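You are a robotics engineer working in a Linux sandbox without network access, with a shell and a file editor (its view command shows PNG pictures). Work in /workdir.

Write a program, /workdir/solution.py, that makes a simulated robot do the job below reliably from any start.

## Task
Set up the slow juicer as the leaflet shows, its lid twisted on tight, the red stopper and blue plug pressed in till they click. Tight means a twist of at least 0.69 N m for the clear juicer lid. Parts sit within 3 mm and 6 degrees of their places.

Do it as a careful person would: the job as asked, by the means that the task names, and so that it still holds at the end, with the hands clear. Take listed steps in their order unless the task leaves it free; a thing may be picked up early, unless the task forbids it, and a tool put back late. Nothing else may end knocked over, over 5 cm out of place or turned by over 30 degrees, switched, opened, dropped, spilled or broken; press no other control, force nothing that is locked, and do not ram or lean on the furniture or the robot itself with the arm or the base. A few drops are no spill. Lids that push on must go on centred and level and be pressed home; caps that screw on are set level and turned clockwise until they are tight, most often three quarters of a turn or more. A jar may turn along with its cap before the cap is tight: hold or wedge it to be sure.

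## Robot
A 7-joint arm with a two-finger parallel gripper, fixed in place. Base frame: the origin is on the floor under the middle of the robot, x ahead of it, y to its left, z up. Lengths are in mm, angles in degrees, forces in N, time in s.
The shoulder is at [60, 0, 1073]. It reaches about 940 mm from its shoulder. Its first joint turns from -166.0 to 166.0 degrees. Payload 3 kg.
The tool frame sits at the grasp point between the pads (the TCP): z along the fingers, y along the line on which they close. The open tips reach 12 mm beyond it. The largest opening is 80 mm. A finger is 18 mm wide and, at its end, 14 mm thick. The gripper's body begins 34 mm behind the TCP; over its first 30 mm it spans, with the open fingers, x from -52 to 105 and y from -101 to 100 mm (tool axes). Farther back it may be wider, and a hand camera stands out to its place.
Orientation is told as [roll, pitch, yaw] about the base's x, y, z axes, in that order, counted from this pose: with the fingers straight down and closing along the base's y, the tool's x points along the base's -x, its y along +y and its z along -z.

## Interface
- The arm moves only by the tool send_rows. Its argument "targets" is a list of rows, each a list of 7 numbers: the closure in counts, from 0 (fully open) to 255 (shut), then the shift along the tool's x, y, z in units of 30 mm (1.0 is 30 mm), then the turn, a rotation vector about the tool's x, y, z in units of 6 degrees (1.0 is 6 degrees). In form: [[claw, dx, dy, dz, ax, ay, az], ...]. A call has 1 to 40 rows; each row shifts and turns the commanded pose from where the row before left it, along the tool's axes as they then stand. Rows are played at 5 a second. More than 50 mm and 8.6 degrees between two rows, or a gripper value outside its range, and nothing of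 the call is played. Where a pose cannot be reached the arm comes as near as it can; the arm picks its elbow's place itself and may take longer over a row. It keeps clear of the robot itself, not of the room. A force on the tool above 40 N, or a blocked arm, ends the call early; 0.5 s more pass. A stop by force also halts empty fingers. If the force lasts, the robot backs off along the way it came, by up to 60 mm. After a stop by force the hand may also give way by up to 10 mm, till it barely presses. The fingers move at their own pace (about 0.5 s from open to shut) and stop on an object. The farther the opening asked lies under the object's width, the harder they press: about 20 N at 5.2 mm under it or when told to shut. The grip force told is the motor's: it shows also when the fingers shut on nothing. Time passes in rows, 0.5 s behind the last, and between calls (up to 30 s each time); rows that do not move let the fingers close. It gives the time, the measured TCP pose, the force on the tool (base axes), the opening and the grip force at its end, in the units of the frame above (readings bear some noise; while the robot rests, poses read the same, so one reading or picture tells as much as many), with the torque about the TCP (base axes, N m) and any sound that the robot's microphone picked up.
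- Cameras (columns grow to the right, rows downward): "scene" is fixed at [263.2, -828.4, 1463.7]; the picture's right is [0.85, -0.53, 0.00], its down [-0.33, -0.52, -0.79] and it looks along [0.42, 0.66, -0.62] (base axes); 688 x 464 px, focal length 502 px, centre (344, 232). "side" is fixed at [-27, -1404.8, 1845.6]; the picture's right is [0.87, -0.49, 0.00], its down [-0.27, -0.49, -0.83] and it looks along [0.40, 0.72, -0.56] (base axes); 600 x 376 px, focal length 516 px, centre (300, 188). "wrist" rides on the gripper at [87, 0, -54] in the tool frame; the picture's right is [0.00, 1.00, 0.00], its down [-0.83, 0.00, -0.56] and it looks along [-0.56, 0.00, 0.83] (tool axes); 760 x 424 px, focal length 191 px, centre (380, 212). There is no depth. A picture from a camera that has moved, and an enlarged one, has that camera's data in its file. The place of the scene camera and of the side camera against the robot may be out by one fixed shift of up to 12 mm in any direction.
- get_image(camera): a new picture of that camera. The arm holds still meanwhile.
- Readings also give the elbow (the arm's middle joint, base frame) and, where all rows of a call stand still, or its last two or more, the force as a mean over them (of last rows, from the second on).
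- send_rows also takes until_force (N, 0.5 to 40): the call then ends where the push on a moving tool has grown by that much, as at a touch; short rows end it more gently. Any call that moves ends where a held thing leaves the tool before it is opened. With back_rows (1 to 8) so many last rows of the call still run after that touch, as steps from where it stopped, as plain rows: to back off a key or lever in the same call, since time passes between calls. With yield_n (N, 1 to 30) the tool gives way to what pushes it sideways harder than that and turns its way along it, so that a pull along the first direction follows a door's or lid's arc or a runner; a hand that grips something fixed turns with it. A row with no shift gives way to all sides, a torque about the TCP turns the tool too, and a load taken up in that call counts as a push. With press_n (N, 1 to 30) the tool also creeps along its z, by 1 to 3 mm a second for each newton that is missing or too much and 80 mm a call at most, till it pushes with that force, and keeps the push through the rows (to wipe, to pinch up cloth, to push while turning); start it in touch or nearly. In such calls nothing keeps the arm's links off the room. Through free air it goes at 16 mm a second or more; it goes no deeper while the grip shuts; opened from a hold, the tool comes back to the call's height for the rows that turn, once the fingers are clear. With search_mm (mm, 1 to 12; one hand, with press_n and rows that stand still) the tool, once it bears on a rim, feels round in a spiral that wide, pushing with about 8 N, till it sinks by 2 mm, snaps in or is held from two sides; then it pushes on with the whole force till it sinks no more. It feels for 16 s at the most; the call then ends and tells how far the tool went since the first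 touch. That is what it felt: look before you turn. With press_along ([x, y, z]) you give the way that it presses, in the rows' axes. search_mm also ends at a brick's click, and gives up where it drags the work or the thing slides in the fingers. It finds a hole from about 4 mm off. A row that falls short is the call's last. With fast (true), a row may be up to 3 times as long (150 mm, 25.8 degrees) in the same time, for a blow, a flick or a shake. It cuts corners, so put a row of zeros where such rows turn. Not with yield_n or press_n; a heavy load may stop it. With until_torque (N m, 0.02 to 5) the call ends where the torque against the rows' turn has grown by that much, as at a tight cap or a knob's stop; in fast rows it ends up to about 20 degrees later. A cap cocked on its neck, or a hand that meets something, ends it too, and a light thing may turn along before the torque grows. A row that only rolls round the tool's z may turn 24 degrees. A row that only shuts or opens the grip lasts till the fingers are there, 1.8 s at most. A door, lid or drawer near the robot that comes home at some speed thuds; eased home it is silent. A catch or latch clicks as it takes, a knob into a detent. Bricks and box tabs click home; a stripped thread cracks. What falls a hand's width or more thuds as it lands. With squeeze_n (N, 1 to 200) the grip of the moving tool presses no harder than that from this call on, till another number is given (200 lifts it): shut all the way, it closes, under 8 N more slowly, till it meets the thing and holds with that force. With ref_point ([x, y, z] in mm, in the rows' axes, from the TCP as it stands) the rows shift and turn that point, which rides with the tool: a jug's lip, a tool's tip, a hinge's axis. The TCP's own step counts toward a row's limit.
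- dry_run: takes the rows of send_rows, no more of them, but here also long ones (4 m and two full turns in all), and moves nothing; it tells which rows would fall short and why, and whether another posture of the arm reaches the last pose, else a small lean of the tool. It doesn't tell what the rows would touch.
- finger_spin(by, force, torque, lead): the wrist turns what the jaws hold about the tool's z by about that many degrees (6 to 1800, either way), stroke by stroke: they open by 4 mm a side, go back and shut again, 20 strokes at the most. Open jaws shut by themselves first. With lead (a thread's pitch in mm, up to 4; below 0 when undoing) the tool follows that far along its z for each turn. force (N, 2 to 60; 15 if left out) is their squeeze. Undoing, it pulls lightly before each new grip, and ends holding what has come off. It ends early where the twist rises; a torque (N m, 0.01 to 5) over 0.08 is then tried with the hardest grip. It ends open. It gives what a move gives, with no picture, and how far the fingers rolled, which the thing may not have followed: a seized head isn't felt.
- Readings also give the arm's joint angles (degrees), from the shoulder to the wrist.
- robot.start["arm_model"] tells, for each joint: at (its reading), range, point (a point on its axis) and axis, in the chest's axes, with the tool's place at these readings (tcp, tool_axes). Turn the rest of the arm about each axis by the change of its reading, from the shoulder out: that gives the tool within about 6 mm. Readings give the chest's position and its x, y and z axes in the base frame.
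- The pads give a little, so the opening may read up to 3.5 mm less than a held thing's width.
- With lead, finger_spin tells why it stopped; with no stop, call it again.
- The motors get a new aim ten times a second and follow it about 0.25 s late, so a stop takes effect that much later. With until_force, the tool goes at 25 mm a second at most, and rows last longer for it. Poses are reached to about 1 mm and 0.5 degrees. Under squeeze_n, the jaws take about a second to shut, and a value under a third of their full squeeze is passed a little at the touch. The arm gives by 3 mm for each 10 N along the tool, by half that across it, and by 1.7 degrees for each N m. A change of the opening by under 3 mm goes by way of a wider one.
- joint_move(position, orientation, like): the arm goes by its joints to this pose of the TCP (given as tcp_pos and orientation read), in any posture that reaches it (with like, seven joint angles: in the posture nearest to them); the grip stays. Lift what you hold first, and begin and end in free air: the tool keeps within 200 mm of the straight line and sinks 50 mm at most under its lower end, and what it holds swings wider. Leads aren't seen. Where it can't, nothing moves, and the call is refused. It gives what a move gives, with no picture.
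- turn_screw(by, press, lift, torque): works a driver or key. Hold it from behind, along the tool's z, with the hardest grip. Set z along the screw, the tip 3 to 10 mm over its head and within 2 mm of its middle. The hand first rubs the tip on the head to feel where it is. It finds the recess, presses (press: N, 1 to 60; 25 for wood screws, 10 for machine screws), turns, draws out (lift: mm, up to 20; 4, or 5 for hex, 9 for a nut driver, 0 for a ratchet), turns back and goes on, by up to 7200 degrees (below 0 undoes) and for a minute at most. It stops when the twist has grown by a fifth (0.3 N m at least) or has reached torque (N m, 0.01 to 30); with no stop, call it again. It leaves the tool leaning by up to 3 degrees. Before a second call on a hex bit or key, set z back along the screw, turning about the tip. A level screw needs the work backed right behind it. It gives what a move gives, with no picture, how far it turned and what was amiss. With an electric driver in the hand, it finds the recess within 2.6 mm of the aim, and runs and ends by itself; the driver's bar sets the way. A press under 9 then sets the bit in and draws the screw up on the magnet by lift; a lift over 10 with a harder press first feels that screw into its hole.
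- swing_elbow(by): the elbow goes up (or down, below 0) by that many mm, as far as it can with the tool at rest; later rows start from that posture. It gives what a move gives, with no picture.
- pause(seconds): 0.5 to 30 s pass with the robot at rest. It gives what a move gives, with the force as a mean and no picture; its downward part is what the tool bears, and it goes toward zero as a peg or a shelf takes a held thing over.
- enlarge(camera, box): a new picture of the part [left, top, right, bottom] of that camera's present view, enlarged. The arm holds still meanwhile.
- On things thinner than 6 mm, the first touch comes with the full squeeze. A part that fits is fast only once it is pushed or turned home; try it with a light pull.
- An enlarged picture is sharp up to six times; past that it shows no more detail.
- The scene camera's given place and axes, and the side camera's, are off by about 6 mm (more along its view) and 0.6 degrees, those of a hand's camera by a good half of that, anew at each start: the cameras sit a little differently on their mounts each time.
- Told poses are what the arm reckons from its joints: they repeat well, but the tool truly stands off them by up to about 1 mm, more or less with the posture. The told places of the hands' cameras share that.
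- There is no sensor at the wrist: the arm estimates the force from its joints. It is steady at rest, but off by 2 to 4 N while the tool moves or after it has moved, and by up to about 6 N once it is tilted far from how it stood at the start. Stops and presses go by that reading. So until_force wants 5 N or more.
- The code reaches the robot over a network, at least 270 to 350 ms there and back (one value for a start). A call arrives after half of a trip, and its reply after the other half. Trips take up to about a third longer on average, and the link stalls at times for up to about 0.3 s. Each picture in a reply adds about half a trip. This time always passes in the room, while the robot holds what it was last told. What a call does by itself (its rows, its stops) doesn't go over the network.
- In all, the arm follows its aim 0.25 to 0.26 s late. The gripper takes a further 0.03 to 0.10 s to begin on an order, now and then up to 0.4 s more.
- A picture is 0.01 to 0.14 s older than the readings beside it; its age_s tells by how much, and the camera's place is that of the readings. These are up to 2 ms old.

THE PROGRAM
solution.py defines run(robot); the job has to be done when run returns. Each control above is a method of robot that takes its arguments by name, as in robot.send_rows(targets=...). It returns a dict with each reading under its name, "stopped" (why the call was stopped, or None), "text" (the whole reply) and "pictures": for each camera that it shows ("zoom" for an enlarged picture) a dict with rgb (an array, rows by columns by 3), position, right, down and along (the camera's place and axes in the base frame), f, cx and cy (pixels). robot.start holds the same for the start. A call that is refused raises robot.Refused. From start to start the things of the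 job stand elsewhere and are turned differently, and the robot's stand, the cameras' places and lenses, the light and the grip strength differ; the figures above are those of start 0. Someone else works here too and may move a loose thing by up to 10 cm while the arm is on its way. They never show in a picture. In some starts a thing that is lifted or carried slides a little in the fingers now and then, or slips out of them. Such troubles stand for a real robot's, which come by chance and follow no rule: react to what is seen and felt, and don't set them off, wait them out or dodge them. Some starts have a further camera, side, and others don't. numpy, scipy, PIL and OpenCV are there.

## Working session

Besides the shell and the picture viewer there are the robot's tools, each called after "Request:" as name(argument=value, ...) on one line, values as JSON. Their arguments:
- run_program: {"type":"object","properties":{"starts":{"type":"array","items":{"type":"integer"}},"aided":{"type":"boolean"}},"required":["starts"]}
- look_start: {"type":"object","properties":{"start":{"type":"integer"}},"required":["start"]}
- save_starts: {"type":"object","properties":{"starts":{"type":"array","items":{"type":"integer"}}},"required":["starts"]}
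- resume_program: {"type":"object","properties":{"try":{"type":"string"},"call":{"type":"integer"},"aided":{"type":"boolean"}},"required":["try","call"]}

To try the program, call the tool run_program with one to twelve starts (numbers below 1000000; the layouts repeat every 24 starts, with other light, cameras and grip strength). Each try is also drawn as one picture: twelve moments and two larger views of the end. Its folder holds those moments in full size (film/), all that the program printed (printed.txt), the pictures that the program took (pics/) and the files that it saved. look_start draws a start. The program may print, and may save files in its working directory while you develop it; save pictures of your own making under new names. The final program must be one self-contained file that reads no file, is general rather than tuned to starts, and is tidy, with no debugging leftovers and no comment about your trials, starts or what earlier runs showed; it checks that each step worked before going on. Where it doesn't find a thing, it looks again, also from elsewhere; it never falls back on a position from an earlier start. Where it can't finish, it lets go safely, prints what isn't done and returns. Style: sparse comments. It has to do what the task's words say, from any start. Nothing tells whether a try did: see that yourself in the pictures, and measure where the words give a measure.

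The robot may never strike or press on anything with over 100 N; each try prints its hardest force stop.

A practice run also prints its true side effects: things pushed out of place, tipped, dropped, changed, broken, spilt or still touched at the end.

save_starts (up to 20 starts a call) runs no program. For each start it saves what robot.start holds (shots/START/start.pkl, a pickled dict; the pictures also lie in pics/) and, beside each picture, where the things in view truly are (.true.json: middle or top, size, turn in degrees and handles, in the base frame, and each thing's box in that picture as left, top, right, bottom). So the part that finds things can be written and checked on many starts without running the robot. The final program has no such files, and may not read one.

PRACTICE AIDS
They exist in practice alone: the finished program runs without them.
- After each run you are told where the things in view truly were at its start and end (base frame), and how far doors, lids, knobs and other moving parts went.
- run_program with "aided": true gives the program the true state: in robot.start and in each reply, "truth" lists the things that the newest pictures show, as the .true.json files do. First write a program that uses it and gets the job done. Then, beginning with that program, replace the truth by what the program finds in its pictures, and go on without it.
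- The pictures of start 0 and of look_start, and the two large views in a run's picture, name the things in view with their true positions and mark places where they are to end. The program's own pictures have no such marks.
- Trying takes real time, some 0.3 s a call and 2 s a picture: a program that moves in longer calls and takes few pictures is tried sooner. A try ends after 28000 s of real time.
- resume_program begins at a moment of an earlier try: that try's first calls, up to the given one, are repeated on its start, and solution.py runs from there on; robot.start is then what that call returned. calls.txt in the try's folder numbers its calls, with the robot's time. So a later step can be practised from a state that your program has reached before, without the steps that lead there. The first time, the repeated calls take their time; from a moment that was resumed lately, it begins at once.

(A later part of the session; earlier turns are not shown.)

Request:
run_program(starts=[5,6,8,9,10,11])

```text
start 5: the program ran to its end; ended at 786 s after 344 calls; force stops 0; side effects: none; picture: runs/022_start5/film.png
truly, at the start (base frame, mm): clear juice beaker middle [418.0, 421.0, 791.0], turned -45.0 degrees; black pulp beaker middle [867.0, 54.0, 779.0], turned 83.0 degrees; green froth sieve middle [667.0, 179.0, 776.0], turned -45.0 degrees; clear juicing drum middle [511.0, 736.0, 787.0], turned 15.0 degrees; yellow shaft seal middle [594.0, 257.0, 768.0], turned 30.0 degrees; white wiper frame middle [211.0, 602.0, 794.0], turned -63.0 degrees; gold strainer basket middle [327.0, 472.0, 800.0], turned -54.0 degrees; brown auger middle [629.0, 105.0, 805.0], turned 171.0 degrees; red hopper middle [895.0, 211.0, 783.0],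 turned -114.0 degrees; black pusher middle [767.0, 115.0, 801.0], turned -94.0 degrees; orange cleaning brush middle [550.0, 281.0, 818.0], turned -45.0 degrees; clear juicer lid middle [796.0, 304.0, 810.0], turned -45.0 degrees; red spout stopper middle [436.0, 536.0, 774.0], turned -158.0 degrees; blue pulp plug middle [718.0, 240.0, 774.0], turned -112.0 degrees; juicer motor base middle [614.0, 444.0, 820.0], turned -45.0 degrees; beige prep board middle [571.0, 402.0, 767.0], turned -45.0 degrees
truly, at the end (base frame, mm): clear juice beaker middle [543.0, 516.0, 799.0], turned 126.0 degrees; black pulp beaker middle [686.0, 372.0, 799.0], turned -167.0 degrees; green froth sieve middle [543.0, 517.0, 824.0], turned -175.0 degrees; clear juicing drum middle [613.0, 444.0, 870.0], turned -45.0 degrees; yellow shaft seal middle [614.0, 444.0, 854.0], turned 148.0 degrees; white wiper frame middle [614.0, 443.0, 880.0], turned 135.0 degrees; gold strainer basket middle [613.0, 444.0, 886.0], turned 124.0 degrees; brown auger middle [614.0, 444.0, 903.0], turned 136.0 degrees; red hopper middle [614.0, 443.0, 991.0], turned -125.0 degrees; black pusher middle [614.0, 444.0, 989.0], turned 136.0 degrees; orange cleaning brush middle [623.0, 358.0, 826.0], turned -65.0 degrees; clear juicer lid middle [613.0, 444.0, 936.0], turned -45.0 degrees; red spout stopper middle [552.0, 506.0, 888.0], turned 131.0 degrees; blue pulp plug middle [674.0, 382.0, 889.0], turned -33.0 degrees; juicer motor base middle [614.0, 444.0, 820.0], turned -45.0 degrees; beige prep board middle [571.0, 402.0, 767.0], turned -45.0 degrees
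The juicer is set up.

start 6: the program ran to its end; ended at 719 s after 313 calls; force stops 0; side effects: none; picture: runs/022_start6/film.png
truly, at the start (base frame, mm): clear juice beaker middle [286.0, 610.0, 791.0], turned 106.0 degrees; black pulp beaker middle [694.0, -30.0, 791.0], turned 48.0 degrees; green froth sieve middle [917.0, 22.0, 764.0], turned 132.0 degrees; clear juicing drum middle [450.0, 674.0, 790.0], turned 41.0 degrees; yellow shaft seal middle [648.0, 98.0, 768.0], turned -111.0 degrees; white wiper frame middle [204.0, 491.0, 794.0], turned -134.0 degrees; gold strainer basket middle [350.0, 432.0, 800.0], turned -45.0 degrees; brown auger middle [583.0, 161.0, 805.0], turned 153.0 degrees; red hopper middle [882.0, 126.0, 783.0], turned -45.0 degrees; black pusher middle [800.0, 8.0, 801.0], turned 118.0 degrees; orange cleaning brush middle [550.0, 211.0, 818.0], turned -45.0 degrees; clear juicer lid middle [740.0, 177.0, 810.0], turned -47.0 degrees; red spout stopper middle [402.0, 277.0, 774.0], turned 35.0 degrees; blue pulp plug middle [619.0, 232.0, 774.0], turned -155.0 degrees
truly, at the end (base frame, mm): clear juice beaker middle [542.0, 446.0, 799.0], turned -164.0 degrees; black pulp beaker middle [686.0, 302.0, 799.0], turned 159.0 degrees; green froth sieve middle [542.0, 446.0, 824.0], turned 101.0 degrees; clear juicing drum middle [613.0, 375.0, 870.0], turned -48.0 degrees; yellow shaft seal middle [614.0, 374.0, 854.0], turned 67.0 degrees; white wiper frame middle [614.0, 374.0, 880.0], turned 131.0 degrees; gold strainer basket middle [613.0, 374.0, 886.0], turned 162.0 degrees; brown auger middle [614.0, 373.0, 903.0], turned -173.0 degrees; red hopper middle [613.0, 373.0, 991.0], turned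 63.0 degrees; black pusher middle [613.0, 374.0, 989.0], turned 17.0 degrees; orange cleaning brush middle [624.0, 287.0, 826.0], turned -55.0 degrees; clear juicer lid middle [613.0, 374.0, 936.0], turned -119.0 degrees; red spout stopper middle [554.0, 439.0, 888.0], turned 72.0 degrees; blue pulp plug middle [671.0, 310.0, 888.0], turned -88.0 degrees; juicer motor base middle [614.0, 373.0, 820.0], turned -45.0 degrees; beige prep board middle [571.0, 331.0, 767.0], turned -45.0 degrees
The juicer is set up.

start 8: the program ran to its end; ended at 944 s after 415 calls; force stops 0; side effects: none; picture: runs/022_start8/film.png
truly, at the start (base frame, mm): clear juice beaker middle [369.0, 310.0, 791.0], turned -172.0 degrees; black pulp beaker middle [590.0, 50.0, 787.0], turned -92.0 degrees; green froth sieve middle [699.0, 5.0, 776.0], turned 66.0 degrees; clear juicing drum middle [486.0, 618.0, 790.0], turned 19.0 degrees; yellow shaft seal middle [436.0, 392.0, 768.0], turned 8.0 degrees; white wiper frame middle [233.0, 479.0, 794.0], turned 125.0 degrees; gold strainer basket middle [350.0, 432.0, 800.0], turned -45.0 degrees; brown auger middle [475.0, 192.0, 805.0], turned 90.0 degrees; red hopper middle [891.0, 17.0, 777.0], turned -61.0 degrees; black pusher middle [557.0, 140.0, 801.0], turned -124.0 degrees; orange cleaning brush middle [550.0, 211.0, 818.0], turned -45.0 degrees; clear juicer lid middle [794.0, 199.0, 810.0], turned 50.0 degrees; red spout stopper middle [531.0, 248.0, 774.0], turned 50.0 degrees; blue pulp plug middle [527.0, 322.0, 774.0], turned 41.0 degrees; juicer motor base middle [614.0, 373.0, 820.0], turned -45.0 degrees; beige prep board middle [571.0, 331.0, 767.0], turned -45.0 degrees
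truly, at the end (base frame, mm): clear juice beaker middle [541.0, 444.0, 799.0], turned -141.0 degrees; black pulp beaker middle [685.0, 302.0, 799.0], turned -145.0 degrees; green froth sieve middle [540.0, 444.0, 824.0], turned 96.0 degrees; clear juicing drum middle [613.0, 373.0, 870.0], turned -45.0 degrees; yellow shaft seal middle [684.0, 47.0, 768.0], turned 85.0 degrees; white wiper frame middle [233.0, 479.0, 794.0], turned 125.0 degrees; gold strainer basket middle [350.0, 432.0, 800.0], turned -45.0 degrees; brown auger middle [475.0, 192.0, 805.0], turned 90.0 degrees; red hopper middle [891.0, 17.0, 777.0], turned -61.0 degrees; black pusher middle [557.0, 140.0, 801.0], turned -124.0 degrees; orange cleaning brush middle [550.0, 211.0, 818.0], turned -45.0 degrees; clear juicer lid middle [794.0, 199.0, 810.0], turned 50.0 degrees; red spout stopper middle [552.0, 435.0, 888.0], turned 54.0 degrees; blue pulp plug middle [675.0, 312.0, 889.0], turned -180.0 degrees; beige prep board middle [571.0, 331.0, 767.0], turned -45.0 degrees; juicer motor base middle [614.0, 373.0, 820.0], turned -45.0 degrees
Stopped, as the seal does not go into its place. Not done: seal, wiper, strainer, auger, lid, hopper, pusher, brush.

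start 9: the program ran to its end; ended at 813 s after 387 calls; force stops 0; side effects: none; picture: runs/022_start9/film.png
truly, at the start (base frame, mm): clear juice beaker middle [332.0, 449.0, 791.0], turned -63.0 degrees; black pulp beaker middle [805.0, -29.0, 791.0], turned -88.0 degrees; green froth sieve middle [857.0, -124.0, 764.0], turned -155.0 degrees; clear juicing drum middle [492.0, 578.0, 790.0], turned -69.0 degrees; yellow shaft seal middle [502.0, 96.0, 768.0], turned -14.0 degrees; white wiper frame middle [192.0, 474.0, 794.0], turned 158.0 degrees; gold strainer basket middle [317.0, 317.0, 800.0], turned -131.0 degrees; brown auger middle [387.0, 206.0, 805.0], turned 156.0 degrees; red hopper middle [882.0, 55.0, 783.0], turned -45.0 degrees; black pusher middle [957.0, -8.0, 789.0], turned 34.0 degrees; orange cleaning brush middle [550.0, 140.0, 818.0], turned -45.0 degrees; clear juicer lid middle [796.0, 163.0, 810.0], turned -45.0 degrees; red spout stopper middle [415.0, 383.0, 774.0], turned 129.0 degrees; blue pulp plug middle [589.0, -23.0, 762.0], turned -65.0 degrees; juicer motor base middle [614.0, 303.0, 820.0], turned -45.0 degrees; beige prep board middle [571.0, 260.0, 767.0], turned -45.0 degrees
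truly, at the end (base frame, mm): clear juice beaker middle [543.0, 374.0, 799.0], turned -1.0 degrees; black pulp beaker middle [687.0, 230.0, 799.0], turned -68.0 degrees; green froth sieve middle [544.0, 373.0, 824.0], turned -151.0 degrees; clear juicing drum middle [613.0, 303.0, 870.0], turned -47.0 degrees; yellow shaft seal middle [614.0, 302.0, 854.0], turned 42.0 degrees; white wiper frame middle [615.0, 302.0, 880.0], turned 133.0 degrees; gold strainer basket middle [614.0, 302.0, 886.0], turned -104.0 degrees; brown auger middle [614.0, 302.0, 903.0], turned 135.0 degrees; red hopper middle [615.0, 303.0, 991.0], turned 64.0 degrees; black pusher middle [615.0, 303.0, 989.0], turned 1.0 degrees; orange cleaning brush middle [624.0, 216.0, 826.0], turned -95.0 degrees; clear juicer lid middle [614.0, 303.0, 936.0], turned -126.0 degrees; red spout stopper middle [554.0, 367.0, 888.0], turned 49.0 degrees; blue pulp plug middle [673.0, 240.0, 889.0], turned 107.0 degrees; juicer motor base middle [614.0, 303.0, 820.0], turned -45.0 degrees; beige prep board middle [571.0, 260.0, 767.0], turned -45.0 degrees
The juicer is set up.

start 10: the program ran to its end; ended at 619 s after 242 calls; force stops 0; side effects: none; picture: runs/022_start10/film.png
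truly, at the start (base frame, mm): clear juice beaker middle [559.0, 554.0, 784.0], turned -32.0 degrees; black pulp beaker middle [584.0, 25.0, 791.0], turned -19.0 degrees; green froth sieve middle [457.0, 137.0, 776.0], turned -115.0 degrees; clear juicing drum middle [407.0, 641.0, 790.0], turned -136.0 degrees; yellow shaft seal middle [510.0, 64.0, 762.0], turned -103.0 degrees; white wiper frame middle [350.0, 285.0, 794.0], turned 111.0 degrees; gold strainer basket middle [252.0, 404.0, 800.0], turned -16.0 degrees; brown auger middle [720.0, -25.0, 805.0], turned 43.0 degrees; red hopper middle [846.0, 25.0, 771.0], turned -132.0 degrees; black pusher middle [653.0, 124.0, 801.0], turned -16.0 degrees; orange cleaning brush middle [479.0, 211.0, 818.0], turned -45.0 degrees; clear juicer lid middle [725.0, 233.0, 810.0], turned -45.0 degrees; red spout stopper middle [346.0, 481.0, 774.0], turned 75.0 degrees; blue pulp plug middle [300.0, 516.0, 774.0], turned 108.0 degrees; juicer motor base middle [543.0, 373.0, 820.0], turned -45.0 degrees; beige prep board middle [501.0, 331.0, 767.0], turned -45.0 degrees
truly, at the end (base frame, mm): clear juice beaker middle [470.0, 445.0, 799.0], turned -103.0 degrees; black pulp beaker middle [614.0, 302.0, 799.0], turned -28.0 degrees; green froth sieve middle [470.0, 445.0, 824.0], turned 35.0 degrees; clear juicing drum middle [542.0, 375.0, 870.0], turned -47.0 degrees; yellow shaft seal middle [509.0, 64.0, 762.0], turned -103.0 degrees; white wiper frame middle [350.0, 285.0, 794.0], turned 111.0 degrees; gold strainer basket middle [252.0, 404.0, 800.0], turned -16.0 degrees; brown auger middle [720.0, -25.0, 805.0], turned 43.0 degrees; red hopper middle [846.0, 25.0, 771.0], turned -132.0 degrees; black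 pusher middle [653.0, 124.0, 801.0], turned -16.0 degrees; orange cleaning brush middle [479.0, 211.0, 818.0], turned -45.0 degrees; clear juicer lid middle [725.0, 233.0, 810.0], turned -45.0 degrees; red spout stopper middle [346.0, 481.0, 774.0], turned 75.0 degrees; blue pulp plug middle [300.0, 516.0, 774.0], turned 108.0 degrees
Stopped, as the stopper was not found. Not done: stopper, plug, seal, wiper, strainer, auger, lid, hopper, pusher, brush.

start 11: the program ran to its end; ended at 1571 s after 695 calls; force stops 0; side effects: none; picture: runs/022_start11/film.png
truly, at the start (base frame, mm): clear juice beaker middle [495.0, 41.0, 791.0], turned 142.0 degrees; black pulp beaker middle [557.0, -530.0, 779.0], turned -93.0 degrees; green froth sieve middle [500.0, -292.0, 776.0], turned -74.0 degrees; clear juicing drum middle [816.0, 254.0, 789.0], turned 42.0 degrees; yellow shaft seal middle [461.0, -63.0, 764.0], turned -102.0 degrees; white wiper frame middle [597.0, 318.0, 794.0], turned 32.0 degrees; gold strainer basket middle [604.0, 168.0, 800.0], turned -81.0 degrees; brown auger middle [595.0, -342.0, 805.0], turned 124.0 degrees; red hopper middle [675.0, -483.0, 783.0], turned 85.0 degrees; black pusher middle [771.0, -487.0, 801.0], turned -167.0 degrees; orange cleaning brush middle [538.0, -140.0, 818.0], turned -90.0 degrees; clear juicer lid middle [728.0, -298.0, 810.0], turned -90.0 degrees; red spout stopper middle [606.0, -94.0, 774.0], turned 173.0 degrees; blue pulp plug middle [478.0, -223.0, 774.0], turned -71.0 degrees; beige prep board middle [638.0, -70.0, 767.0], turned -90.0 degrees; juicer motor base middle [698.0, -70.0, 820.0], turned -90.0 degrees
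truly, at the end (base frame, mm): clear juice beaker middle [698.0, 31.0, 799.0], turned -159.0 degrees; black pulp beaker middle [697.0, -172.0, 799.0], turned 85.0 degrees; green froth sieve middle [698.0, 32.0, 824.0], turned 6.0 degrees; clear juicing drum middle [698.0, -69.0, 870.0], turned -91.0 degrees; yellow shaft seal middle [698.0, -70.0, 854.0], turned -141.0 degrees; white wiper frame middle [697.0, -70.0, 880.0], turned -88.0 degrees; gold strainer basket middle [698.0, -70.0, 886.0], turned -43.0 degrees; brown auger middle [698.0, -70.0, 903.0], turned -85.0 degrees; red hopper middle [698.0, -70.0, 991.0], turned -167.0 degrees; black pusher middle [697.0, -70.0, 989.0], turned -64.0 degrees; orange cleaning brush middle [643.0, -138.0, 827.0], turned -103.0 degrees; clear juicer lid middle [698.0, -70.0, 936.0], turned 89.0 degrees; red spout stopper middle [699.0, 18.0, 888.0], turned -46.0 degrees; blue pulp plug middle [696.0, -156.0, 888.0], turned -84.0 degrees; juicer motor base middle [698.0, -70.0, 820.0], turned -90.0 degrees; beige prep board middle [638.0, -70.0, 767.0], turned -90.0 degrees
The juicer is set up.
```

```bash
cd /workdir && python3 dev/s.py 022
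```

```text
022_start10 grip 26.5 juice [TROUBLE the juice beaker is not where it was t 139.7] [locate juice beaker [None, 0.3, 0.33] [-114. 134.9 -9.4] t14.7 y134.3] [locate juice beaker [None, 0.32, 0.28] [-115.4 133.6 -6.7] t13.2 y90.0] juice [TROUBLE the juice beaker has shifted t 224.4] juice [TROUBLE the juice beaker has shifted t 238.9] juice [TROUBLE the juice beaker has shifted t 250.6] juice [down (0, 0) [-0.6 1.3 4.2] t0.3 y-0.0] [seated again juice beaker [1.7 1.7] [-1.2 1. -0.3] t0.2 y0.0] pulp  [down (0, 0) [0.9 0.2 4.7] t0.1 y-0.3] [seated again pulp beaker [1.3 1.2] [ 2.1 -0.3 0.2] t0.1 y-0.0] sieve [seated again sieve [1.4 1.4] [-1. -2.5 0.7] t0.2 y-0.0] drum [in hand 0.28 0.51 [0.8] tool [3.8 1. 0.2] [ 2.8 2.8 -0.2] t0.3 y-0.6 SLID] [down (0, 0) [ 1.1 1.1 17.1] t0.6 y-0.2] [seated again drum [0.6 1.5] [-0.2 -0.3 0. ] t0.1 y-2.2] stopp [TROUBLE the stopper has shifted t 462.1] [locate stopper [0.06, 0.64] [-216.1 -63.4 0. ] t0.0 y0.0] stopp [TROUBLE the stopper is not where it was t 482.2] [locate stopper [None, 0.35, 0.34] [-217.3 -68. 1.1] t17.7 y-1.1] [locate stopper [None, 0.58] [-215.9 -64. 0.4] t0.1 y-0.0] stopp [TROUBLE the stopper is not where it was t 527.5] [locate stopper [None, 0.48, 0.4] [-215.1 -64.6 0.1] t0.0 y-0.1] stopp [TROUBLE the stopper is not where it was t 554.4] [locate stopper [None, 0.39, 0.33] [-217.2 -69.9 -0.1] t27.6 y-3.0] [locate stopper [None, 0.27, 0.28] [-216.4 -70.1 -0.4] t26.3 y132.9] [locate stopper [None, 0.14, 0.28] [-211. -58. -3.8] t13.4 y-178.8] | Stopped, as the stopper was not found. Not done: stopper, plug, seal, wiper, strainer, auger, lid, hopper, pusher, brush.
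022_start11 grip 29.7 juice [down (0, 0) [-1.3 -0.1 2.6] t0.1 y-0.0] pulp  [seated again pulp beaker [1.2 1.2] [-1. 1. 2.2] t0.7 y0.0] sieve [down (0, 0) [-0.2 1.3 2.9] t0.7 y0.1] drum [in hand 0.21 0.55 [0.8] tool [-2.5 2.3 0.7] [-3.1 0.7 -1.5] t1.0 y1.6 SLID] *None [TROUBLE the hand cannot get at the stopper t 325.5] [locate stopper [None, 0.6] [ 22.7 -91. 0.1] t0.0 y0.0] *None [TROUBLE the hand cannot get at the stopper t 341.8] [locate stopper [None, 0.59] [ 23. -91. 0.1] t0.0 y0.0] *None [TROUBLE the hand cannot get at the stopper t 358.7] [locate stopper [None, 0.61] [ 23.4 -90.6 0.1] t0.0 y0.0] stopp [click 17 snap -0.2] [seated again drum [1.4 1.5] [-2.2 0.5 2.2] t0.6 y-0.2] drum [in hand 0.41 0.53 [0.9] tool [-1.1 1.8 0.6] [-0.7 2. -0.6] t0.2 y0.9 SLID] [down (0, 0) [-0.7 0.2 4. ] t0.4 y0.1] [seated again drum [1.4 1.5] [-0. 1.8 1.5] t0.4 y1.1] plug [seated again plug [1.4 1.4] [0.4 0.8 5. ] t2.7 y0.0] [click 17 snap -0.0] [seated again drum [1.2 1.5] [-0.6 1. 1.6] t0.4 y2.5] *seal seal [TROUBLE the seal is not where it was t 571.2] [locate seal [None, 0.68] [-122.8 -202.4 0.2] t0.2 y0.0] seal [down (0, 0) [-0.3 0.3 5.8] t0.1 y-0.1] seal [down (0, 0) [ 0. -0.4 10.5] t0.3 y-0.2] seal [down (0, 0) [ 0.5 -0.7 5.1] t0.2 y0.3] seal [down (0, 0) [-0.3 1.1 11.3] t0.3 y-0.1] [down (0, 0) [-0.2 0. 11.3] t0.4 y0.1] [down (2.5, 0) [-1.2 1.7 10.7] t0.4 y0.1] [down (-2.5, 0) [-0.2 -1.5 10.1] t0.1 y-0.1] seal [down (0, 0) [ 0.2 0.7 10.8] t0.3 y-0.1] [down (0, 0) [ 0.6 -0.7 12.8] t0.3 y-0.0] [down (2.5, 0) [-1.1 2.2 10.8] t0.2 y-0.0] [down (-2.5, 0) [ 0.4 -0.9 12.7] t0.1 y-0.0] [down (0, 0) [-0.5 0.8 11.3] t0.3 y-0.0] [down (2.5, 0) [-1. 2.2 11.1] t0.3 y-0.0] [down (-2.5, 0) [ 0.3 -0.8 12.5] t0.4 y-0.0] [down (0, 2.5) [-1.9 0.7 1.8] t0.3 y-0.0] [seated again seal [1.4 1.3] [-1.3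 0.4 2.2] t0.3 y0.0] wiper [in hand 0.43 0.58 [0.9] tool [-1.1 1.3 -1.8] [-0.8 1.5 1.8] t0.3 y-1.3 SLID] [seated again wiper [1.3 1.3] [ 0.1 -0.3 1.8] t0.4 y1.0] strai [in hand 0.43 0.68 [0.9] tool [-1.9 0.8 -2.9] [-1.5 -1.4 2.9] t0.5 y0.0 SLID] [seated again strainer [1.3 0.9] [ 0.5 -0.9 2.2] t0.3 y-0.0] auger [down (0, 0) [ 1.8 -0. 16. ] t0.5 y-0.1] [wiggle 36 1.48] [seated again auger [1.2 1.3] [ 1.1 -1. 3.1] t0.2 y0.0] auger [down (0, 0) [ 0.5 -0.8 2.7] t0.1 y-0.3] [seated again auger [1.4 1.3] [-0.3 0.9 3.5] t0.2 y-0.0] auger [down (0, 0) [ 2. -0.2 16.9] t0.5 y-0.2] [wiggle 36 2.23] [seated again auger [1.3 1.4] [1.4 0.6 2.2] t0.5 y-0.0] lid [down (0, 0) [ 0.3 0.6 12.8] t0.5 y-0.0] [down (0, 0) [ 0.4 1.1 13.3] t0.7 y0.1] [down (2.5, 0) [ 2.5 2.3 13.3] t0.3 y-0.1] [down (-2.5, 0) [-2. -0.6 13. ] t0.6 y-0.1] [down (0, 0) [ 0.1 0.7 13.3] t0.4 y-0.0] [down (2.5, 0) [2. 2. 1.8] t0.0 y0.1] [seated again lid [1.3 1.4] [0.8 0.7 1.5] t0.5 y0.0] [twist 0.95 True 119.4 -0.03] [seated again lid [1.4 1.4] [-1.6 -1.5 1.8] t0.6 y0.0] hoppe [in hand 0.31 0.56 [0.8] tool [-2.5 0.9 -1.6] [2.5 0.9 1.6] t0.8 y-0.0 SLID] pushe [down (0, 0) [-0. 1.4 3.5] t0.1 y-0.2] [seated again pusher [1. 0.8] [0.2 2.3 2.3] t0.4 y0.0] brush [tip False 0.49 [-0. 0. 0.5] t0.0 y-0.0] [down (0, 0) [ 0. -0. 26.3] t0.1 y0.2] [tip True 0.49 [-0.9 0.3 0.1] t0.7 y-0.0] [down (0, 0) [ 0.6 0.1 26. ] t0.2 y-0.2] [down (2.5, 0) [-2.1 1.3 26. ] t0.3 y0.4] [down (-2.5, 0) [ 2.8 -0.9 26. ] t0.2 y-0.1] [tip True 0.49 [-0. 0. -0.] t0.0 y0.0] [down (0, 0) [-0. 0.3 26. ] t0.2 y-0.0] [down (2.5, 0) [-2.2 0.5 26.1] t0.3 y-0.1] [down (-2.5, 0) [ 2.2 -0.5 25.8] t0.0 y0.1] [down (0, 2.5) [-0.7 -2.3 26.1] t0.0 y0.1] [down (0, -2.5) [ 1.1 2.3 26. ] t0.0 y0.1] [tip True 0.49 [ 0. -0. 0.] t0.0 y0.0] [down (0, 0) [ 0.6 0.3 25.8] t0.2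 y0.2] [down (2.5, 0) [-2.3 1.4 26.2] t0.4 y-0.3] [down (-2.5, 0) [ 2.8 -0.2 26.2] t0.2 y-0.3] [down (0, 2.5) [ 0.1 -1.9 25.7] t0.4 y-0.1] [down (0, -2.5) [ 1. 2.6 26. ] t0.2 y-0.2] [down (5, 0) [-5.3 2.7 9. ] t0.4 y0.1] [beside 0.0] [seated again brush [1.3 1.3] [ 0.4 -0.4 1.3] t1.8 y0.0] | The juicer is set up.
022_start5 grip 35.7 juice pulp  sieve drum [in hand 0.4 0.58 [0.7] tool [0.7 1.2 2.2] [ 1.9 -0.8 -1.5] t0.7 y-1.6 SLID] stopp [click 17 snap -0.2] plug [click 17 snap 0.1] seal [down (0, 0) [-0. 0.8 8.3] t0.3 y0.0] [down (0, 0) [-0.5 0. 8. ] t0.2 y0.0] [down (2.5, 0) [-1.2 -1.6 3.6] t0.4 y0.0] [seated again seal [1.5 1.4] [ 0.6 -0.2 4. ] t15.7 y-2.0] *seal seal wiper strai auger [down (0, 0) [ 0.5 -0. 14.3] t0.1 y-0.2] [wiggle 36 -0.49] lid [twist 0.95 True 119.7 0.19] hoppe pushe brush [tip False 0.5 [-0. 0. -0.5] t0.0 y-0.0] [beside 0.0] [seated again brush [1.7 1.6] [-0. -0.9 -0.5] t0.6 y0.0] | The juicer is set up.
022_start6 grip 40.7 juice [down (0, 0) [0.3 0.5 4.1] t0.2 y0.1] pulp  sieve drum stopp [click 17 snap -0.1] *auger plug [click 17 snap 0.3] seal wiper strai auger [down (0, 0) [ 0.2 -0.6 14.8] t0.5 y0.2] [wiggle 36 10.4] lid [twist 0.95 True 93.3 0.22] hoppe pushe brush [tip False 0.5 [ 0. -0. -2.8] t0.0 y0.0] [down (0, 0) [-1.4 0.6 -2.7] t0.4 y0.0] [beside 0.0] [seated again brush [1.4 1.4] [ 0.3 -0.3 -0.1] t2.0 y0.0] | The juicer is set up.
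022_start8 grip 21.8 *plug juice [down (0, 0) [-0.2 0.8 4.4] t0.2 y0.3] [seated again juice beaker [1.5 1.6] [ 2.8 -4.2 4.6] t10.5 y0.2] juice pulp  sieve *stopp drum [down (0, 0) [-0. 1.8 15.5] t0.3 y0.3] [seated again drum [1.4 1.5] [-0.4 2.5 -0.1] t0.3 y1.8] stopp [click 17 snap -0.1] [seated again drum [1.5 1.5] [-1.9 3.2 -0.1] t0.2 y1.3] drum [seated again drum [1.1 1.4] [-1.5 2.5 0.6] t0.2 y-0.5] plug [click 17 snap 1.0] *seal seal !563.7 heard: thud / stopped in row 19: the held thing left the tool; the commanded pose is now t [TROUBLE the seal is not in the fingers t 563.7] [locate seal [None, 0.7, 0.0] [-195.1 -37.9 -0. ] t0.0 y-0.0] seal [TROUBLE the seal is not where it was t 582.4] [locate seal [None, 0.68, 0.0] [-196.6 -40.1 3.3] t1.0 y0.0] seal [down (0, 0) [ 0.5 0. 11.3] t0.3 y0.2] [down (0, 0) [ 0.5 -1.6 8.8] t0.3 y0.1] [down (2.5, 0) [-0.1 -3.1 8.8] t0.2 y0.0] [down (-2.5, 0) [ 0.6 0.1 10.4] t0.2 y0.1] [down (0, 0) [ 0.6 -1.6 9.2] t0.3 y0.1] [down (2.5, 0) [ 0.1 -3.4 8.6] t0.4 y0.1] [down (-2.5, 0) [ 0.4 0.4 10.6] t0.4 y0.0] [down (0, 2.5) [ 2. -2.4 8.7] t0.2 y0.0] [down (0, -2.5) [-2.2 -0.5 26.7] t0.1 y0.0] [down (0, 0) [ 0.3 -2.2 8.9] t0.2 y0.1] [down (2.5, 0) [ 0.1 -1.8 9.1] t0.2 y0.1] [down (-2.5, 0) [0.4 0.3 9.7] t0.3 y-0.0] [down (0, 2.5) [ 2.2 -1.4 9.8] t0.6 y-0.1] [down (0, -2.5) [-1.9 0.2 27.2] t0.4 y-0.1] [down (5, 0) [-1.9 -5. 25.5] t0.3 y-0.0] [down (-5, 0) [ 2.4 4.7 30.2] t0.3 y-0.0] seal [down (0, 0) [ 0.2 -1.4 9.3] t0.5 y0.0] !857.7 stopped in row 12: the held thing left the tool; the commanded pose is now the measured on [TROUBLE the seal is not in the fingers t 859.0] [locate seal [None, None, 0.5] [-0.8 2.6 88.4] t1.8 y0.0] [seated again seal [1.3 1.3] [-0.9 3.2 0.5] t0.7 y0.0] seal [down (0, 0) [-1.4 -0.6 4.3] t0.3 y0.0] [seated again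 seal [1.5 1.3] [-3.8 0.5 4.9] t16.4 y1.2] *seal | Stopped, as the seal does not go into its place. Not done: seal, wiper, strainer, auger, lid, hopper, pusher, brush.
022_start9 grip 24.7 juice [down (0, 0) [-0.2 0.9 2.7] t0.4 y0.1] [seated again juice beaker [1.8 1.6] [0.9 0.5 0.9] t3.4 y0.0] pulp  [seated again pulp beaker [1.3 1.4] [ 2. 1.7 -0.8] t0.2 y-0.0] sieve drum stopp [click 17 snap 0.0] plug !291.5 heard: thud / stopped in row 15: the held thing left the tool; the commanded pose is now t [TROUBLE the plug is not in the fingers t 291.5] [locate plug [None, 0.6, 0.0] [ 163.2 -144.2 -0. ] t0.0 y-0.0] plug [click 17 snap 1.1] [seated again drum [1.5 1.6] [ 0.4 2. -0.9] t0.2 y0.1] seal [down (0, 0) [-0.2 1.2 6.7] t0.2 y0.0] seal [in hand 0.49 0.77 [1.] tool [-0.3 -3.5 -2. ] [-2.5 -2.5 2. ] t11.3 y-0.2 SLID] [locate seal [0.66] [ 200.5 -196.8 1.3] t0.4 y49.8] seal wiper [seated again wiper [1.1 1.1] [-0.7 -3.6 -0.1] t0.2 y-4.5] wiper strai [seated again strainer [1.3 1.3] [-1.1 -1.4 -0.4] t0.2 y0.0] auger lid [seated again lid [1.4 1.6] [-0.2 -1.1 -1.4] t0.2 y-0.0] [twist 0.95 True 98.9 0.23] hoppe pushe brush [tip False 0.49 [-0. 0. -1.] t0.0 y-0.0] [beside 0.0] [seated again brush [1.8 1.6] [ 0.1 0.4 -0.5] t0.9 y0.0] | The juicer is set up.
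```

```bash
cd /workdir && for s in 5 6 8 9 10 11; do grep -E "^base" runs/022_start$s/log.txt | tr '\n' ' '; echo; done; cat dev/c_models.py; cat dev/e_fit.py
```

```text
base guess 0.42 base [613.8 444.3 762. ] -44.92 mount [ 90.3  -1.5 -56.4] [0.7 0.6 0.7 0.7] 
base guess 0.39 base [615.6 373.3 762. ] -45.17 mount [ 85.5  -0.2 -51.7] [0.6 0.6 0.6 0.7] 
base guess 0.48 base [613.8 370.4 762. ] -44.87 mount [ 87.7   1.5 -55.1] [0.7 0.3 0.3 0.4] 
base guess 0.41 base [615.5 300.2 762. ] -45.23 mount [ 89.7  -0.1 -59. ] [0.3 0.7 0.3 0.4] 
base guess 0.49 base [539.7 373.5 762. ] -44.56 mount [ 83.    2.9 -51.2] [0.3 0.6 0.3 0.2] base guess 0.46 base [542.7 367.8 762. ] -45.04 mount [ 84.2   0.6 -53.3] [0.1 0.3 0.3 0.1] base guess 0.43 base [540.5 373.4 762. ] -44.9 mount [ 82.5   2.8 -50.6] [0.3 0.6 0.3 0.2] 
base guess 0.38 base [697.5 -66.2 762. ] -90.25 mount [ 86.7  -2.7 -53.8] [0.3 0.4 0.2 0.3] base guess 0.48 base [ 697.  -100.4  762. ] -89.98 mount [ 86.6  -1.9 -51.6] [0.1 0.1 0.1 0.1] base guess 0.35 base [697.5 -66.9 762. ] -89.85 mount [ 87.2  -2.5 -54.5] [0.3 0.4 0.3 0.3] base guess 0.45 base [696.9 -69.7 762. ] -89.89 mount [ 87.1  -1.7 -54. ] [0.4 0.3 0.6 0.7] 
# ---------------------------------------------------------------- the parts

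def tube(colour, inner, outer, low, high, at=(0, 0)):
    return Lathe(colour, [(inner, low), (outer, low), (outer, high), (inner, high)], at)


def beaker(colour):
    return Shape(Lathe(colour, [(0, 0), (25.8, 0), (29, 58), (26, 58), (23, 4.2), (0, 4.2)]))


def plug(colour, stem, head):
    return Shape(Lathe(colour, [(0, 0), (stem - 1.4, 0), (stem, 1.4), (stem, 8), (head, 8), (head, 22),
                                (head - 2, 24), (0, 24)], blunt=(2, 3)))


def plate_outline(x, y, r, z):
    corners = [(x - r, y - r), (r - x, y - r), (r - x, r - y), (x - r, r - y)]
    path = [(cx + r * np.cos(a), cy + r * np.sin(a), z) for k, (cx, cy) in enumerate(corners)
            for a in np.radians(np.linspace(90 * k, 90 * k + 90, 7))]
    return Wire(path + path[:1])


def strut(colour, degrees):
    return Block(colour, (45, -4, 6), (49.5, 4, 54), turn(EZ, degrees), sharp=True)


SHAPES = {
    "juice beaker": beaker("clear"),
    "pulp beaker": beaker("black"),
    "sieve": Shape(tube("green", 21.9, 29.5, 18, 28),
                   Lathe("steel", [(0, 0), (17, 0), (24.3, 18), (22, 18), (15, 3), (0, 3)], blunt=(2, 3))),
    "drum": Shape(Lathe("smoke", [(10, 0.5), (55, 0.5), (55, 56), (52, 56), (51, 55), (51, 6), (10, 6)], blunt=(0, 3)),
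                  marks=(Block("black", (-102, -10, 18), (-54, 10, 34)), tube("black", 5.4, 9, 34, 42, (-88, 0)),
                         Block("grey", (54, -17, 16), (102, 17, 34)), tube("grey", 8.7, 12.5, 34, 42, (86, 0))),
                  period=360),
    "stopper": plug("red", 4.9, 9),
    "plug": plug("blue", 7.8, 12),
    "seal": Shape(Lathe("yellow", [(11, 0), (16, 0), (17, 0.9), (17, 11), (16, 12), (11, 12), (9.9, 11), (9.9, 0.9)],
                        blunt=(0, 1))),
    "wiper": Shape(tube("white", 44.5, 49.8, 0, 6),
                   Lathe("white", [(44.5, 54), (49.8, 54), (49.8, 64), (45.4, 64), (44.5, 63)], blunt=(3,)),
                   marks=(strut("white", 0), strut("red", 90), strut("white", 180), strut("red", 270)), period=180),
    "strainer": Shape(tube("black", 39.9, 43.7, 60, 76), tube("black", 17.8, 32.9, 0, 4.3),
                      Lathe("gold", [(30.2, 4.3), (32.8, 4.3), (42.9, 60), (40, 60)], blunt=(1, 2, 3))),
    "auger": Shape(Lathe("brown", [(0, 0), (23.4, 0), (27, 44), (12, 64), (12, 84), (10, 86), (0, 86)])),
    "lid": Shape(tube("black", 55.6, 59.4, 0, 14),
                 Lathe("smoke", [(51, 14), (55, 14), (55, 46.2), (24, 46.2), (24, 95.2), (23, 96), (21, 96), (21, 42.5),
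                                 (51, 42.5)], blunt=(0, 1, 5, 8))),
    "hopper": Shape(Lathe("red", [(24.5, 0), (28.2, 0), (28.2, 16.8), (45.9, 30), (45.9, 42), (41.9, 42), (41.9, 30),
                                  (26.5, 18), (22, 18), (21, 17), (21, 14), (24.5, 14)], blunt=(8,))),
    "pusher": Shape(Lathe("black", [(0, 0), (19.8, 0), (20, 38.5), (25, 38.5), (25, 43.2), (13, 43.2), (13, 75),
                                    (10, 78), (0, 78)]), lying=82),
    "brush": Shape(Lathe("orange", [(0, 0), (3.6, 0), (4.5, 1), (4.5, 44), (6, 50), (6, 76), (3, 82), (0, 82)],
                         blunt=(2, 3, 4, 5)),
                   Lathe(None, [(0, 85), (7.8, 85), (7.8, 113), (0, 113)], blunt=(1, 2)), step=2),
}
BASE = Shape(Lathe("black", [(0, 79), (61.2, 79), (61.2, 88.5), (57.8, 88.5), (55.8, 86.4), (55.8, 80), (0, 80)]),
             Lathe("red", [(0, 6), (66.2, 6), (66.2, 46), (62, 79), (0, 79)], blunt=(2, 3)),
             Lathe("black", [(0, 80), (9.5, 80), (9.5, 95), (8, 96.5), (0, 96.5)]),
             Lathe("steel", [(0, 96.5), (6.6, 96.5), (6.6, 113), (4.4, 116), (0, 116)], blunt=(1,)),
             Lathe("steel", [(0, 80), (3.8, 80), (3.8, 85.5), (0, 85.5)], (0, 32)),
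             tube("black", 27, 30, 6, 12, (-101, 0)), tube("black", 27, 30, 6, 12, (101, 0)),
             tube("black", 6.4, 8.5, 6, 34, (68, -54)),
             plate_outline(137.5, 67.5, 25, 6), period=360)
BRUSH_STAND = shift(70, -160, 0)
HOLDERS = Shape(tube("wood", 6.4, 8.8, 0, 22, (70, -160)), tube("wood", 8.5, 12, 0, 9, (12, -124)),
                tube("wood", 5.5, 9, 0, 9, (14, -187)))
LEAFLET = Shape(Block("white", (-210, 0, 0), (210, 2, 297), turn(EX, -30), sharp=True), period=360, step=10)


# ---------------------------------------------------------------- fitting

class Matches:
    """Candidate picture edges for every model edge point, in mm across the edge."""

    def __init__(self, shape, poses, views, reach):
        rows = []
        for number, (pose, view) in enumerate(zip(poses, views)):
            points, pixels, normals, slope = view.edges(shape, pose)
            if len(points) < 8:
                continue
            scale = norm(slope)[:, None]
            strength, offset = view.crossings(pixels, normals, max(3, int(np.ceil(reach * np.median(scale)))))
            best = np.argsort(-strength * np.exp(-(offset / scale / max(reach, 2)) ** 2), axis=1)[:, :4]
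            share = 25 / (len(points) + 40) / np.maximum(1 / scale[:, 0], 0.25) ** 2
            rows.append((points, slope / scale, np.take_along_axis(offset, best, 1) / scale,
                         np.take_along_axis(strength, best, 1), 1 / scale[:, 0], share, np.full(len(points), number)))
        self.found = bool(rows)
        if rows:
            self.points, self.way, self.offset, self.strength, self.pixel, self.share, self.view = map(
                np.concatenate, zip(*rows))

    def jacobian(self, pivot):
        return np.c_[self.way, np.cross(self.points - pivot, self.way)]

    def nearest(self, travel, width):
        """Weight and remaining gap of each point's likeliest edge after it has travelled so far."""
        gap = self.offset - travel[..., None]
        weight = self.strength * np.exp(-0.5 * (gap / np.maximum(width, 0.8 * self.pixel)[:, None]) ** 2)
        best = weight.argmax(-1)[..., None]
        return np.take_along_axis(weight, best, -1)[..., 0], np.take_along_axis(gap, best, -1)[..., 0]

    def solve(self, jacobian, stiffness, rest, reach, tries):
        """Reweighted least squares from several starts, with a spring toward rest."""
        mean_square = jacobian.T @ jacobian / len(jacobian)
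        spread = np.linalg.cholesky(np.linalg.inv(mean_square * 25 / reach ** 2 + stiffness))
        x = np.random.default_rng(0).normal(size=(tries, len(rest))) @ spread.T
        x[0] = 0
        for width in reach * np.array([0.45, 0.35, 0.28, 0.22, 0.2]):
            weight, gap = self.nearest(x @ jacobian.T, width)
            weighted = jacobian.T * (weight * self.share)[:, None]
            force = (weighted @ gap[..., None])[..., 0] + (rest - x) @ stiffness
            x = x + np.linalg.solve(weighted @ jacobian + stiffness, force[..., None])[..., 0]
        gain = self.nearest(x @ jacobian.T, width)[0] @ (self.share * np.maximum(width, self.pixel) ** 2)
        return x[np.argmax(gain - 0.5 * (((x - rest) @ stiffness) * (x - rest)).sum(1))]


def springs(mm, degrees, axes=np.eye(3), lever=(0, 0, 0)):
    """Stiffness of a belief that a pose is right to so many mm and degrees along and about the axes.

    The belief holds at the end of a lever from the shape's middle.
    """
    both = np.kron(np.eye(2), axes)
    both[3:, :3] = np.cross(lever, axes.T).T
    return both @ np.diag(np.r_[np.ones(3) * mm, np.ones(3) * np.radians(degrees)] ** -2.0) @ both.T


RESTING = springs([2, 2, 0.3], [0.6, 0.6, 4])


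class Fit:
    """The pose of a shape that best explains some pictures, with a score from 0 to 1 for each picture."""

    def __init__(self, shape, pose, views, reach=4.0, belief=None):
        belief = springs(15, 30) if belief is None else belief
        guess, slips = pose, np.zeros((len(views), 3))
        self.pose, self.score, self.scores, self.seen = pose, 0.0, np.zeros(len(views)), np.zeros(len(views))
        for round_, width in enumerate((reach, max(reach / 2, 1.5), 1.5)):
            matches = Matches(shape, [moved(pose, s) for s in slips], views, width)
            if not matches.found:
                return
            pivot = apply(pose, shape.middle)
            jacobian = np.hstack([matches.jacobian(pivot)] +
                                 [matches.way * (matches.view == k)[:, None] for k in range(len(views))])
            stiffness = np.diag(np.r_[np.zeros(6), np.repeat([v.error ** -2 for v in views], 3)])
            stiffness[:6, :6] = belief
            if not shape.period:
                stiffness[3:6, 3:6] += 1e6 * np.outer(pose[:3, 2], pose[:3, 2])
            rest = np.r_[apply(guess, shape.middle) - pivot,
                         Rotation.from_matrix(guess[:3, :3] @ pose[:3, :3].T).as_rotvec(), -slips.ravel()]
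            x = matches.solve(jacobian, stiffness, rest, width, (12, 6, 1)[round_])
            pose, slips = twisted(pose, x[:6], pivot), slips + x[6:].reshape(-1, 3)
        weight = matches.nearest(jacobian @ x, 0.4)[0]
        self.pose = pose
        for k, view in enumerate(views):
            mine = weight[matches.view == k]
            if len(mine):
                hue, seen = view.hues(shape, pose, slips[k:k + 1])
                self.scores[k], self.seen[k] = mine.sum() / (len(mine) + 5) * min(1, hue[0] / 0.75), seen[0]
        self.score = float(self.scores @ self.seen / (self.seen.sum() + 0.1))


def calibrate(base, mount, views):
    """The base's pose and the hand camera's true mount, from pictures of the base taken all round."""
    stiffness = np.zeros((12, 12))
    stiffness[:6, :6], stiffness[6:, 6:] = springs([30, 30, 0.01], [0.01, 0.01, 10]), springs(4, 0.4)
    for reach in (5, 3, 2, 1.5, 1.5):
        for view in views:
            view.pose = view.tool @ mount
        matches = Matches(BASE, [base] * len(views), views, reach)
        if not matches.found:
            break
        jacobian = np.c_[matches.jacobian(base[:3, 3]), np.zeros((len(matches.view), 6))]
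        for k, view in enumerate(views):
            mine = matches.view == k
            jacobian[mine, 6:] = -matches.jacobian(view.eye)[mine] @ np.kron(np.eye(2), view.tool[:3, :3])
        rest = np.r_[np.zeros(6), MOUNT[:3, 3] - mount[:3, 3],
                     Rotation.from_matrix(MOUNT[:3, :3] @ mount[:3, :3].T).as_rotvec()]
        x = matches.solve(jacobian, stiffness, rest, reach, 12 if reach > 2 else 1)
        base, mount = twisted(base, x[:6], base[:3, 3]), twisted(mount, x[6:], mount[:3, 3])
    for view in views:
        view.pose = view.tool @ mount
    return base, mount


def rough_scores(shape, pose, offsets, views, tolerance):
    """A quick score of the pose at many offsets; colour first, then edges where the colour agrees."""
    hues, seen = np.transpose([view.hues(shape, pose, offsets, 30) for view in views], (1, 0, 2))
    hue = (hues * seen).sum(0) / (seen.sum(0) + 0.1)
    scores = np.zeros(len(offsets))
    alive = np.flatnonzero(hue > 0.3)
    if len(alive):
        middle = offsets[alive[np.argmin(norm(offsets[alive] - offsets[alive].mean(0)))]]
        for view, weight in zip(views, seen[:, alive]):
            if weight.any():
                scores[alive] += weight * view.outlines(shape, moved(pose, middle), offsets[alive] - middle, tolerance)
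    return (scores / (seen.sum(0) + 0.3) + 0.1) * np.minimum(hue / 0.75, 1)


def grid(half, step):
    ticks = np.arange(-half, half + 1e-6, step)
    return np.stack(np.meshgrid(ticks, ticks, [0.0]), -1).reshape(-1, 3)


def best_spin(shape, pose, views):
    """The pose turned about its own axis to where the pictures agree best."""
    options = [pose @ turn(EZ, a) for a in np.arange(0, shape.period, 4)]
    still = np.zeros((1, 3))

    def worth(option):
        return sum((v.outlines(shape.marks, option, still, 2.0)[0] + 0.3) * v.hues(shape.marks, option, still)[0][0]
                   for v in views)
    return max(options, key=worth) if options else pose


def find_base(views):
    """The base's pose from wide pictures: a big red patch at table height, then its outline."""
    best = None
    for view in views:
        count, _, stats, middles = cv2.connectedComponentsWithStats(np.uint8(view.colour("red") > 0.5))
        for k in 1 + np.argsort(-stats[1:, 4])[:4]:
            ray = view.pose[:3, :3] @ np.r_[(middles[k] - view.centre) / view.f, 1]
            spot = view.eye + ray * (BOARD + 45 - view.eye[2]) / ray[2]
            if ray[2] > 0 or norm(spot - SHOULDER) > 1100:
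                continue
            offsets, options = grid(72, 6), []
            for yaw in heading(spot - SHOULDER) - 90 + np.arange(-84, 85, 7):
                pose = shift(*spot[:2], BOARD) @ turn(EZ, yaw)
                scores = rough_scores(BASE, pose, offsets, [view], 4.0)
                options.append((scores.max(), moved(pose, offsets[scores.argmax()])))
            for _, pose in sorted(options, key=lambda o: -o[0])[:3]:
                fit = Fit(BASE, pose, [view], 7, springs([30, 30, 0.1], [0.1, 0.1, 20]))
                if best is None or fit.score > best.score:
                    best = fit
    return best


def find_leaflet(base, views):
    """The leaflet's pose, somewhere behind the board."""
    offsets, options = grid(140, 7), []
    for yaw in range(-21, 22, 3):
        pose = base @ shift(170, 240, TABLE - BOARD) @ turn(EZ, yaw)
        scores = rough_scores(LEAFLET, pose, offsets, views, 6.0)
        options.append((scores.max(), moved(pose, offsets[scores.argmax()])))
    fits = [Fit(LEAFLET, pose, views, 12, springs([30, 30, 0.1], [0.1, 0.1, 10]))
            for _, pose in sorted(options, key=lambda o: -o[0])[:3]]
    return max(fits, key=lambda f: f.score)


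class Bench:
    """The table with the board and the base on it, the parts as last seen, and the grasps that failed on them."""

    def __init__(self, base, leaflet=None, parts=(), failed=()):
        self.base, self.leaflet, self.parts, self.failed = base, leaflet, dict(parts), dict(failed)

    def changed(self, parts):
        """A copy with some parts elsewhere; None takes a part away."""
        parts = {name: pose for name, pose in {**self.parts, **parts}.items() if pose is not None}
        return Bench(self.base, self.leaflet, parts, self.failed)

    def local(self, points):
        return apply(inv(self.base), points)

    def ground(self, points):
        p = self.local(points)
        return np.where((np.abs(p[..., 0]) < 420) & (np.abs(p[..., 1] + 60) < 170), BOARD, TABLE)

    def things(self, without=()):
        return [(BASE, self.base), (HOLDERS, self.base)] + [
            (SHAPES[name], pose) for name, pose in self.parts.items() if name not in without]

    def screen(self, views, *without, also=()):
        """Tells the views what may hide a thing."""
        for view in views:
            view.screens = [*view.hand, *self.things(without), *also]
            if "base" in without:
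                view.screens = [s for s in view.screens if s[0] is not BASE]
        return views

    def stances(self, shape, spot, half, thorough):
        """Ways in which a part may lie near a spot: upright, tipped over an edge of the board, or any way."""
        x, y, _ = self.local(spot)
        near = half + min(shape.radius, 55)
        edges = [a for a, gap in ((0, x - 420), (90, y - 110), (180, x + 420), (270, y + 230)) if abs(gap) < near]
        tips = [(0, 0)] + [(a, t) for a in edges for t in ((11, 24) if shape.size > 30 else (28,))]
        if thorough:
            tips = [(0, 180)] + [(a, 20) for a in range(0, 360, 45)] + [(a, shape.lying) for a in range(0, 360, 20)]
        return [frame(self.base[:3, :3]) @ turn(EZ, a) @ turn(EY, t) for a, t in tips]

    def search(self, name, views, spots, half, thorough=False):
        """The best fit of a part whose middle is within half (mm) of one of the spots."""
        shape, options = SHAPES[name], []
        core, step = shape.core, min(4.0, shape.size / 5)
        others = self.things([name])
        self.screen(views, name)
        for spot in spots:
            spot = np.r_[spot[:2], BOARD + shape.height / 2]
            facing = [v for v in views if v.inside(v.project(spot + grid(half, half))[0]).mean() > 0.3]
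            facing = sorted(facing, key=lambda v: norm(v.eye - spot) / v.f)[:3]
            if not facing or rough_colour(core, spot, half, facing) < 0.25:
                continue
            for stance in self.stances(core, spot, half, thorough):
                pose = moved(stance, spot - apply(stance, shape.middle))
                offsets, cloud = grid(half, step), apply(pose, core.hull)
                feet = cloud[cloud[:, 2] < cloud[:, 2].min() + 25][::2]
                offsets[:, 2] = (self.ground(feet + offsets[:, None]) - feet[:, 2]).max(1)
                scores = rough_scores(core, pose, offsets, facing, 0.6 * step)
                for k in np.argsort(-scores)[:12]:
                    option = moved(pose, offsets[k])
                    if scores[k] > 0.1 and not overlaps(core, option, others):
                        options.append((scores[k], option, facing))
                        break
        fits = [Fit(core, pose, facing, 1.2 * step + 1)
                for _, pose, facing in sorted(options, key=lambda o: -o[0])[:6]]
        fits = [f for f in fits if self.rests(core, f.pose) and not overlaps(core, f.pose, others)]
        if not fits:
            return None
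        pose = max(fits, key=lambda f: f.score).pose
        views = [v for v in views if v.inside(v.project(apply(pose, shape.middle))[0], -20)]
        return self.settle(shape, Fit(shape, best_spin(shape, pose, views), views, 3), views)

    def settle(self, shape, fit, views):
        """The fit stood upright on the board or the table, if it is nearly so and the pictures agree."""
        middle, axis = apply(fit.pose, shape.middle), fit.pose[:3, 2]
        foot = np.r_[middle[:2], self.ground(middle)]
        if angle(axis, EZ) > 9 or abs(middle[2] - shape.height / 2 - foot[2]) > 8:
            return fit
        ray = middle - views[-1].eye
        foot += ray * [1, 1, 0] * np.clip((foot[2] + shape.height / 2 - middle[2]) / min(ray[2], -1), -0.05, 0.05)
        upright = Fit(shape, frame((swing(axis, EZ) @ fit.pose)[:3, :3], foot), views, 3, RESTING)
        return upright if upright.score > 0.88 * fit.score else fit

    def rests(self, shape, pose):
        cloud = apply(pose, shape.hull)
        return -7 < (cloud[:, 2] - self.ground(cloud)).min() < 14


def rough_colour(shape, spot, half, views):
    """The most of a shape's main colour that the views show in a patch of its size near a spot."""
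    points = spot + grid(half + 12, 4)
    side = int(round(np.sqrt(len(points))))
    best = 0.0
    for view in views:
        rows, columns, inside = view.cells(points)
        patch = (view.colour(shape.main_colour)[rows, columns] * inside).astype(np.float32).reshape(side, side)
        best = max(best, cv2.blur(patch, (3, 3)).max())
    return best


def overlaps(shape, pose, others):
    middle = apply(pose, shape.middle)
    for other, at in others:
        if other is not HOLDERS and norm(apply(at, other.middle) - middle) < shape.size + other.size:
            points = apply(inv(at) @ pose, shape.hull)
            if (other.distance(points) < -3).mean() > 0.05 or other.distance(apply(inv(at), [middle]))[0] < 0:
                return True
            if other is not BASE and norm((apply(at, other.middle) - middle)[:2]) < 0.7 * other.core.radius:
                return True
    return False
```

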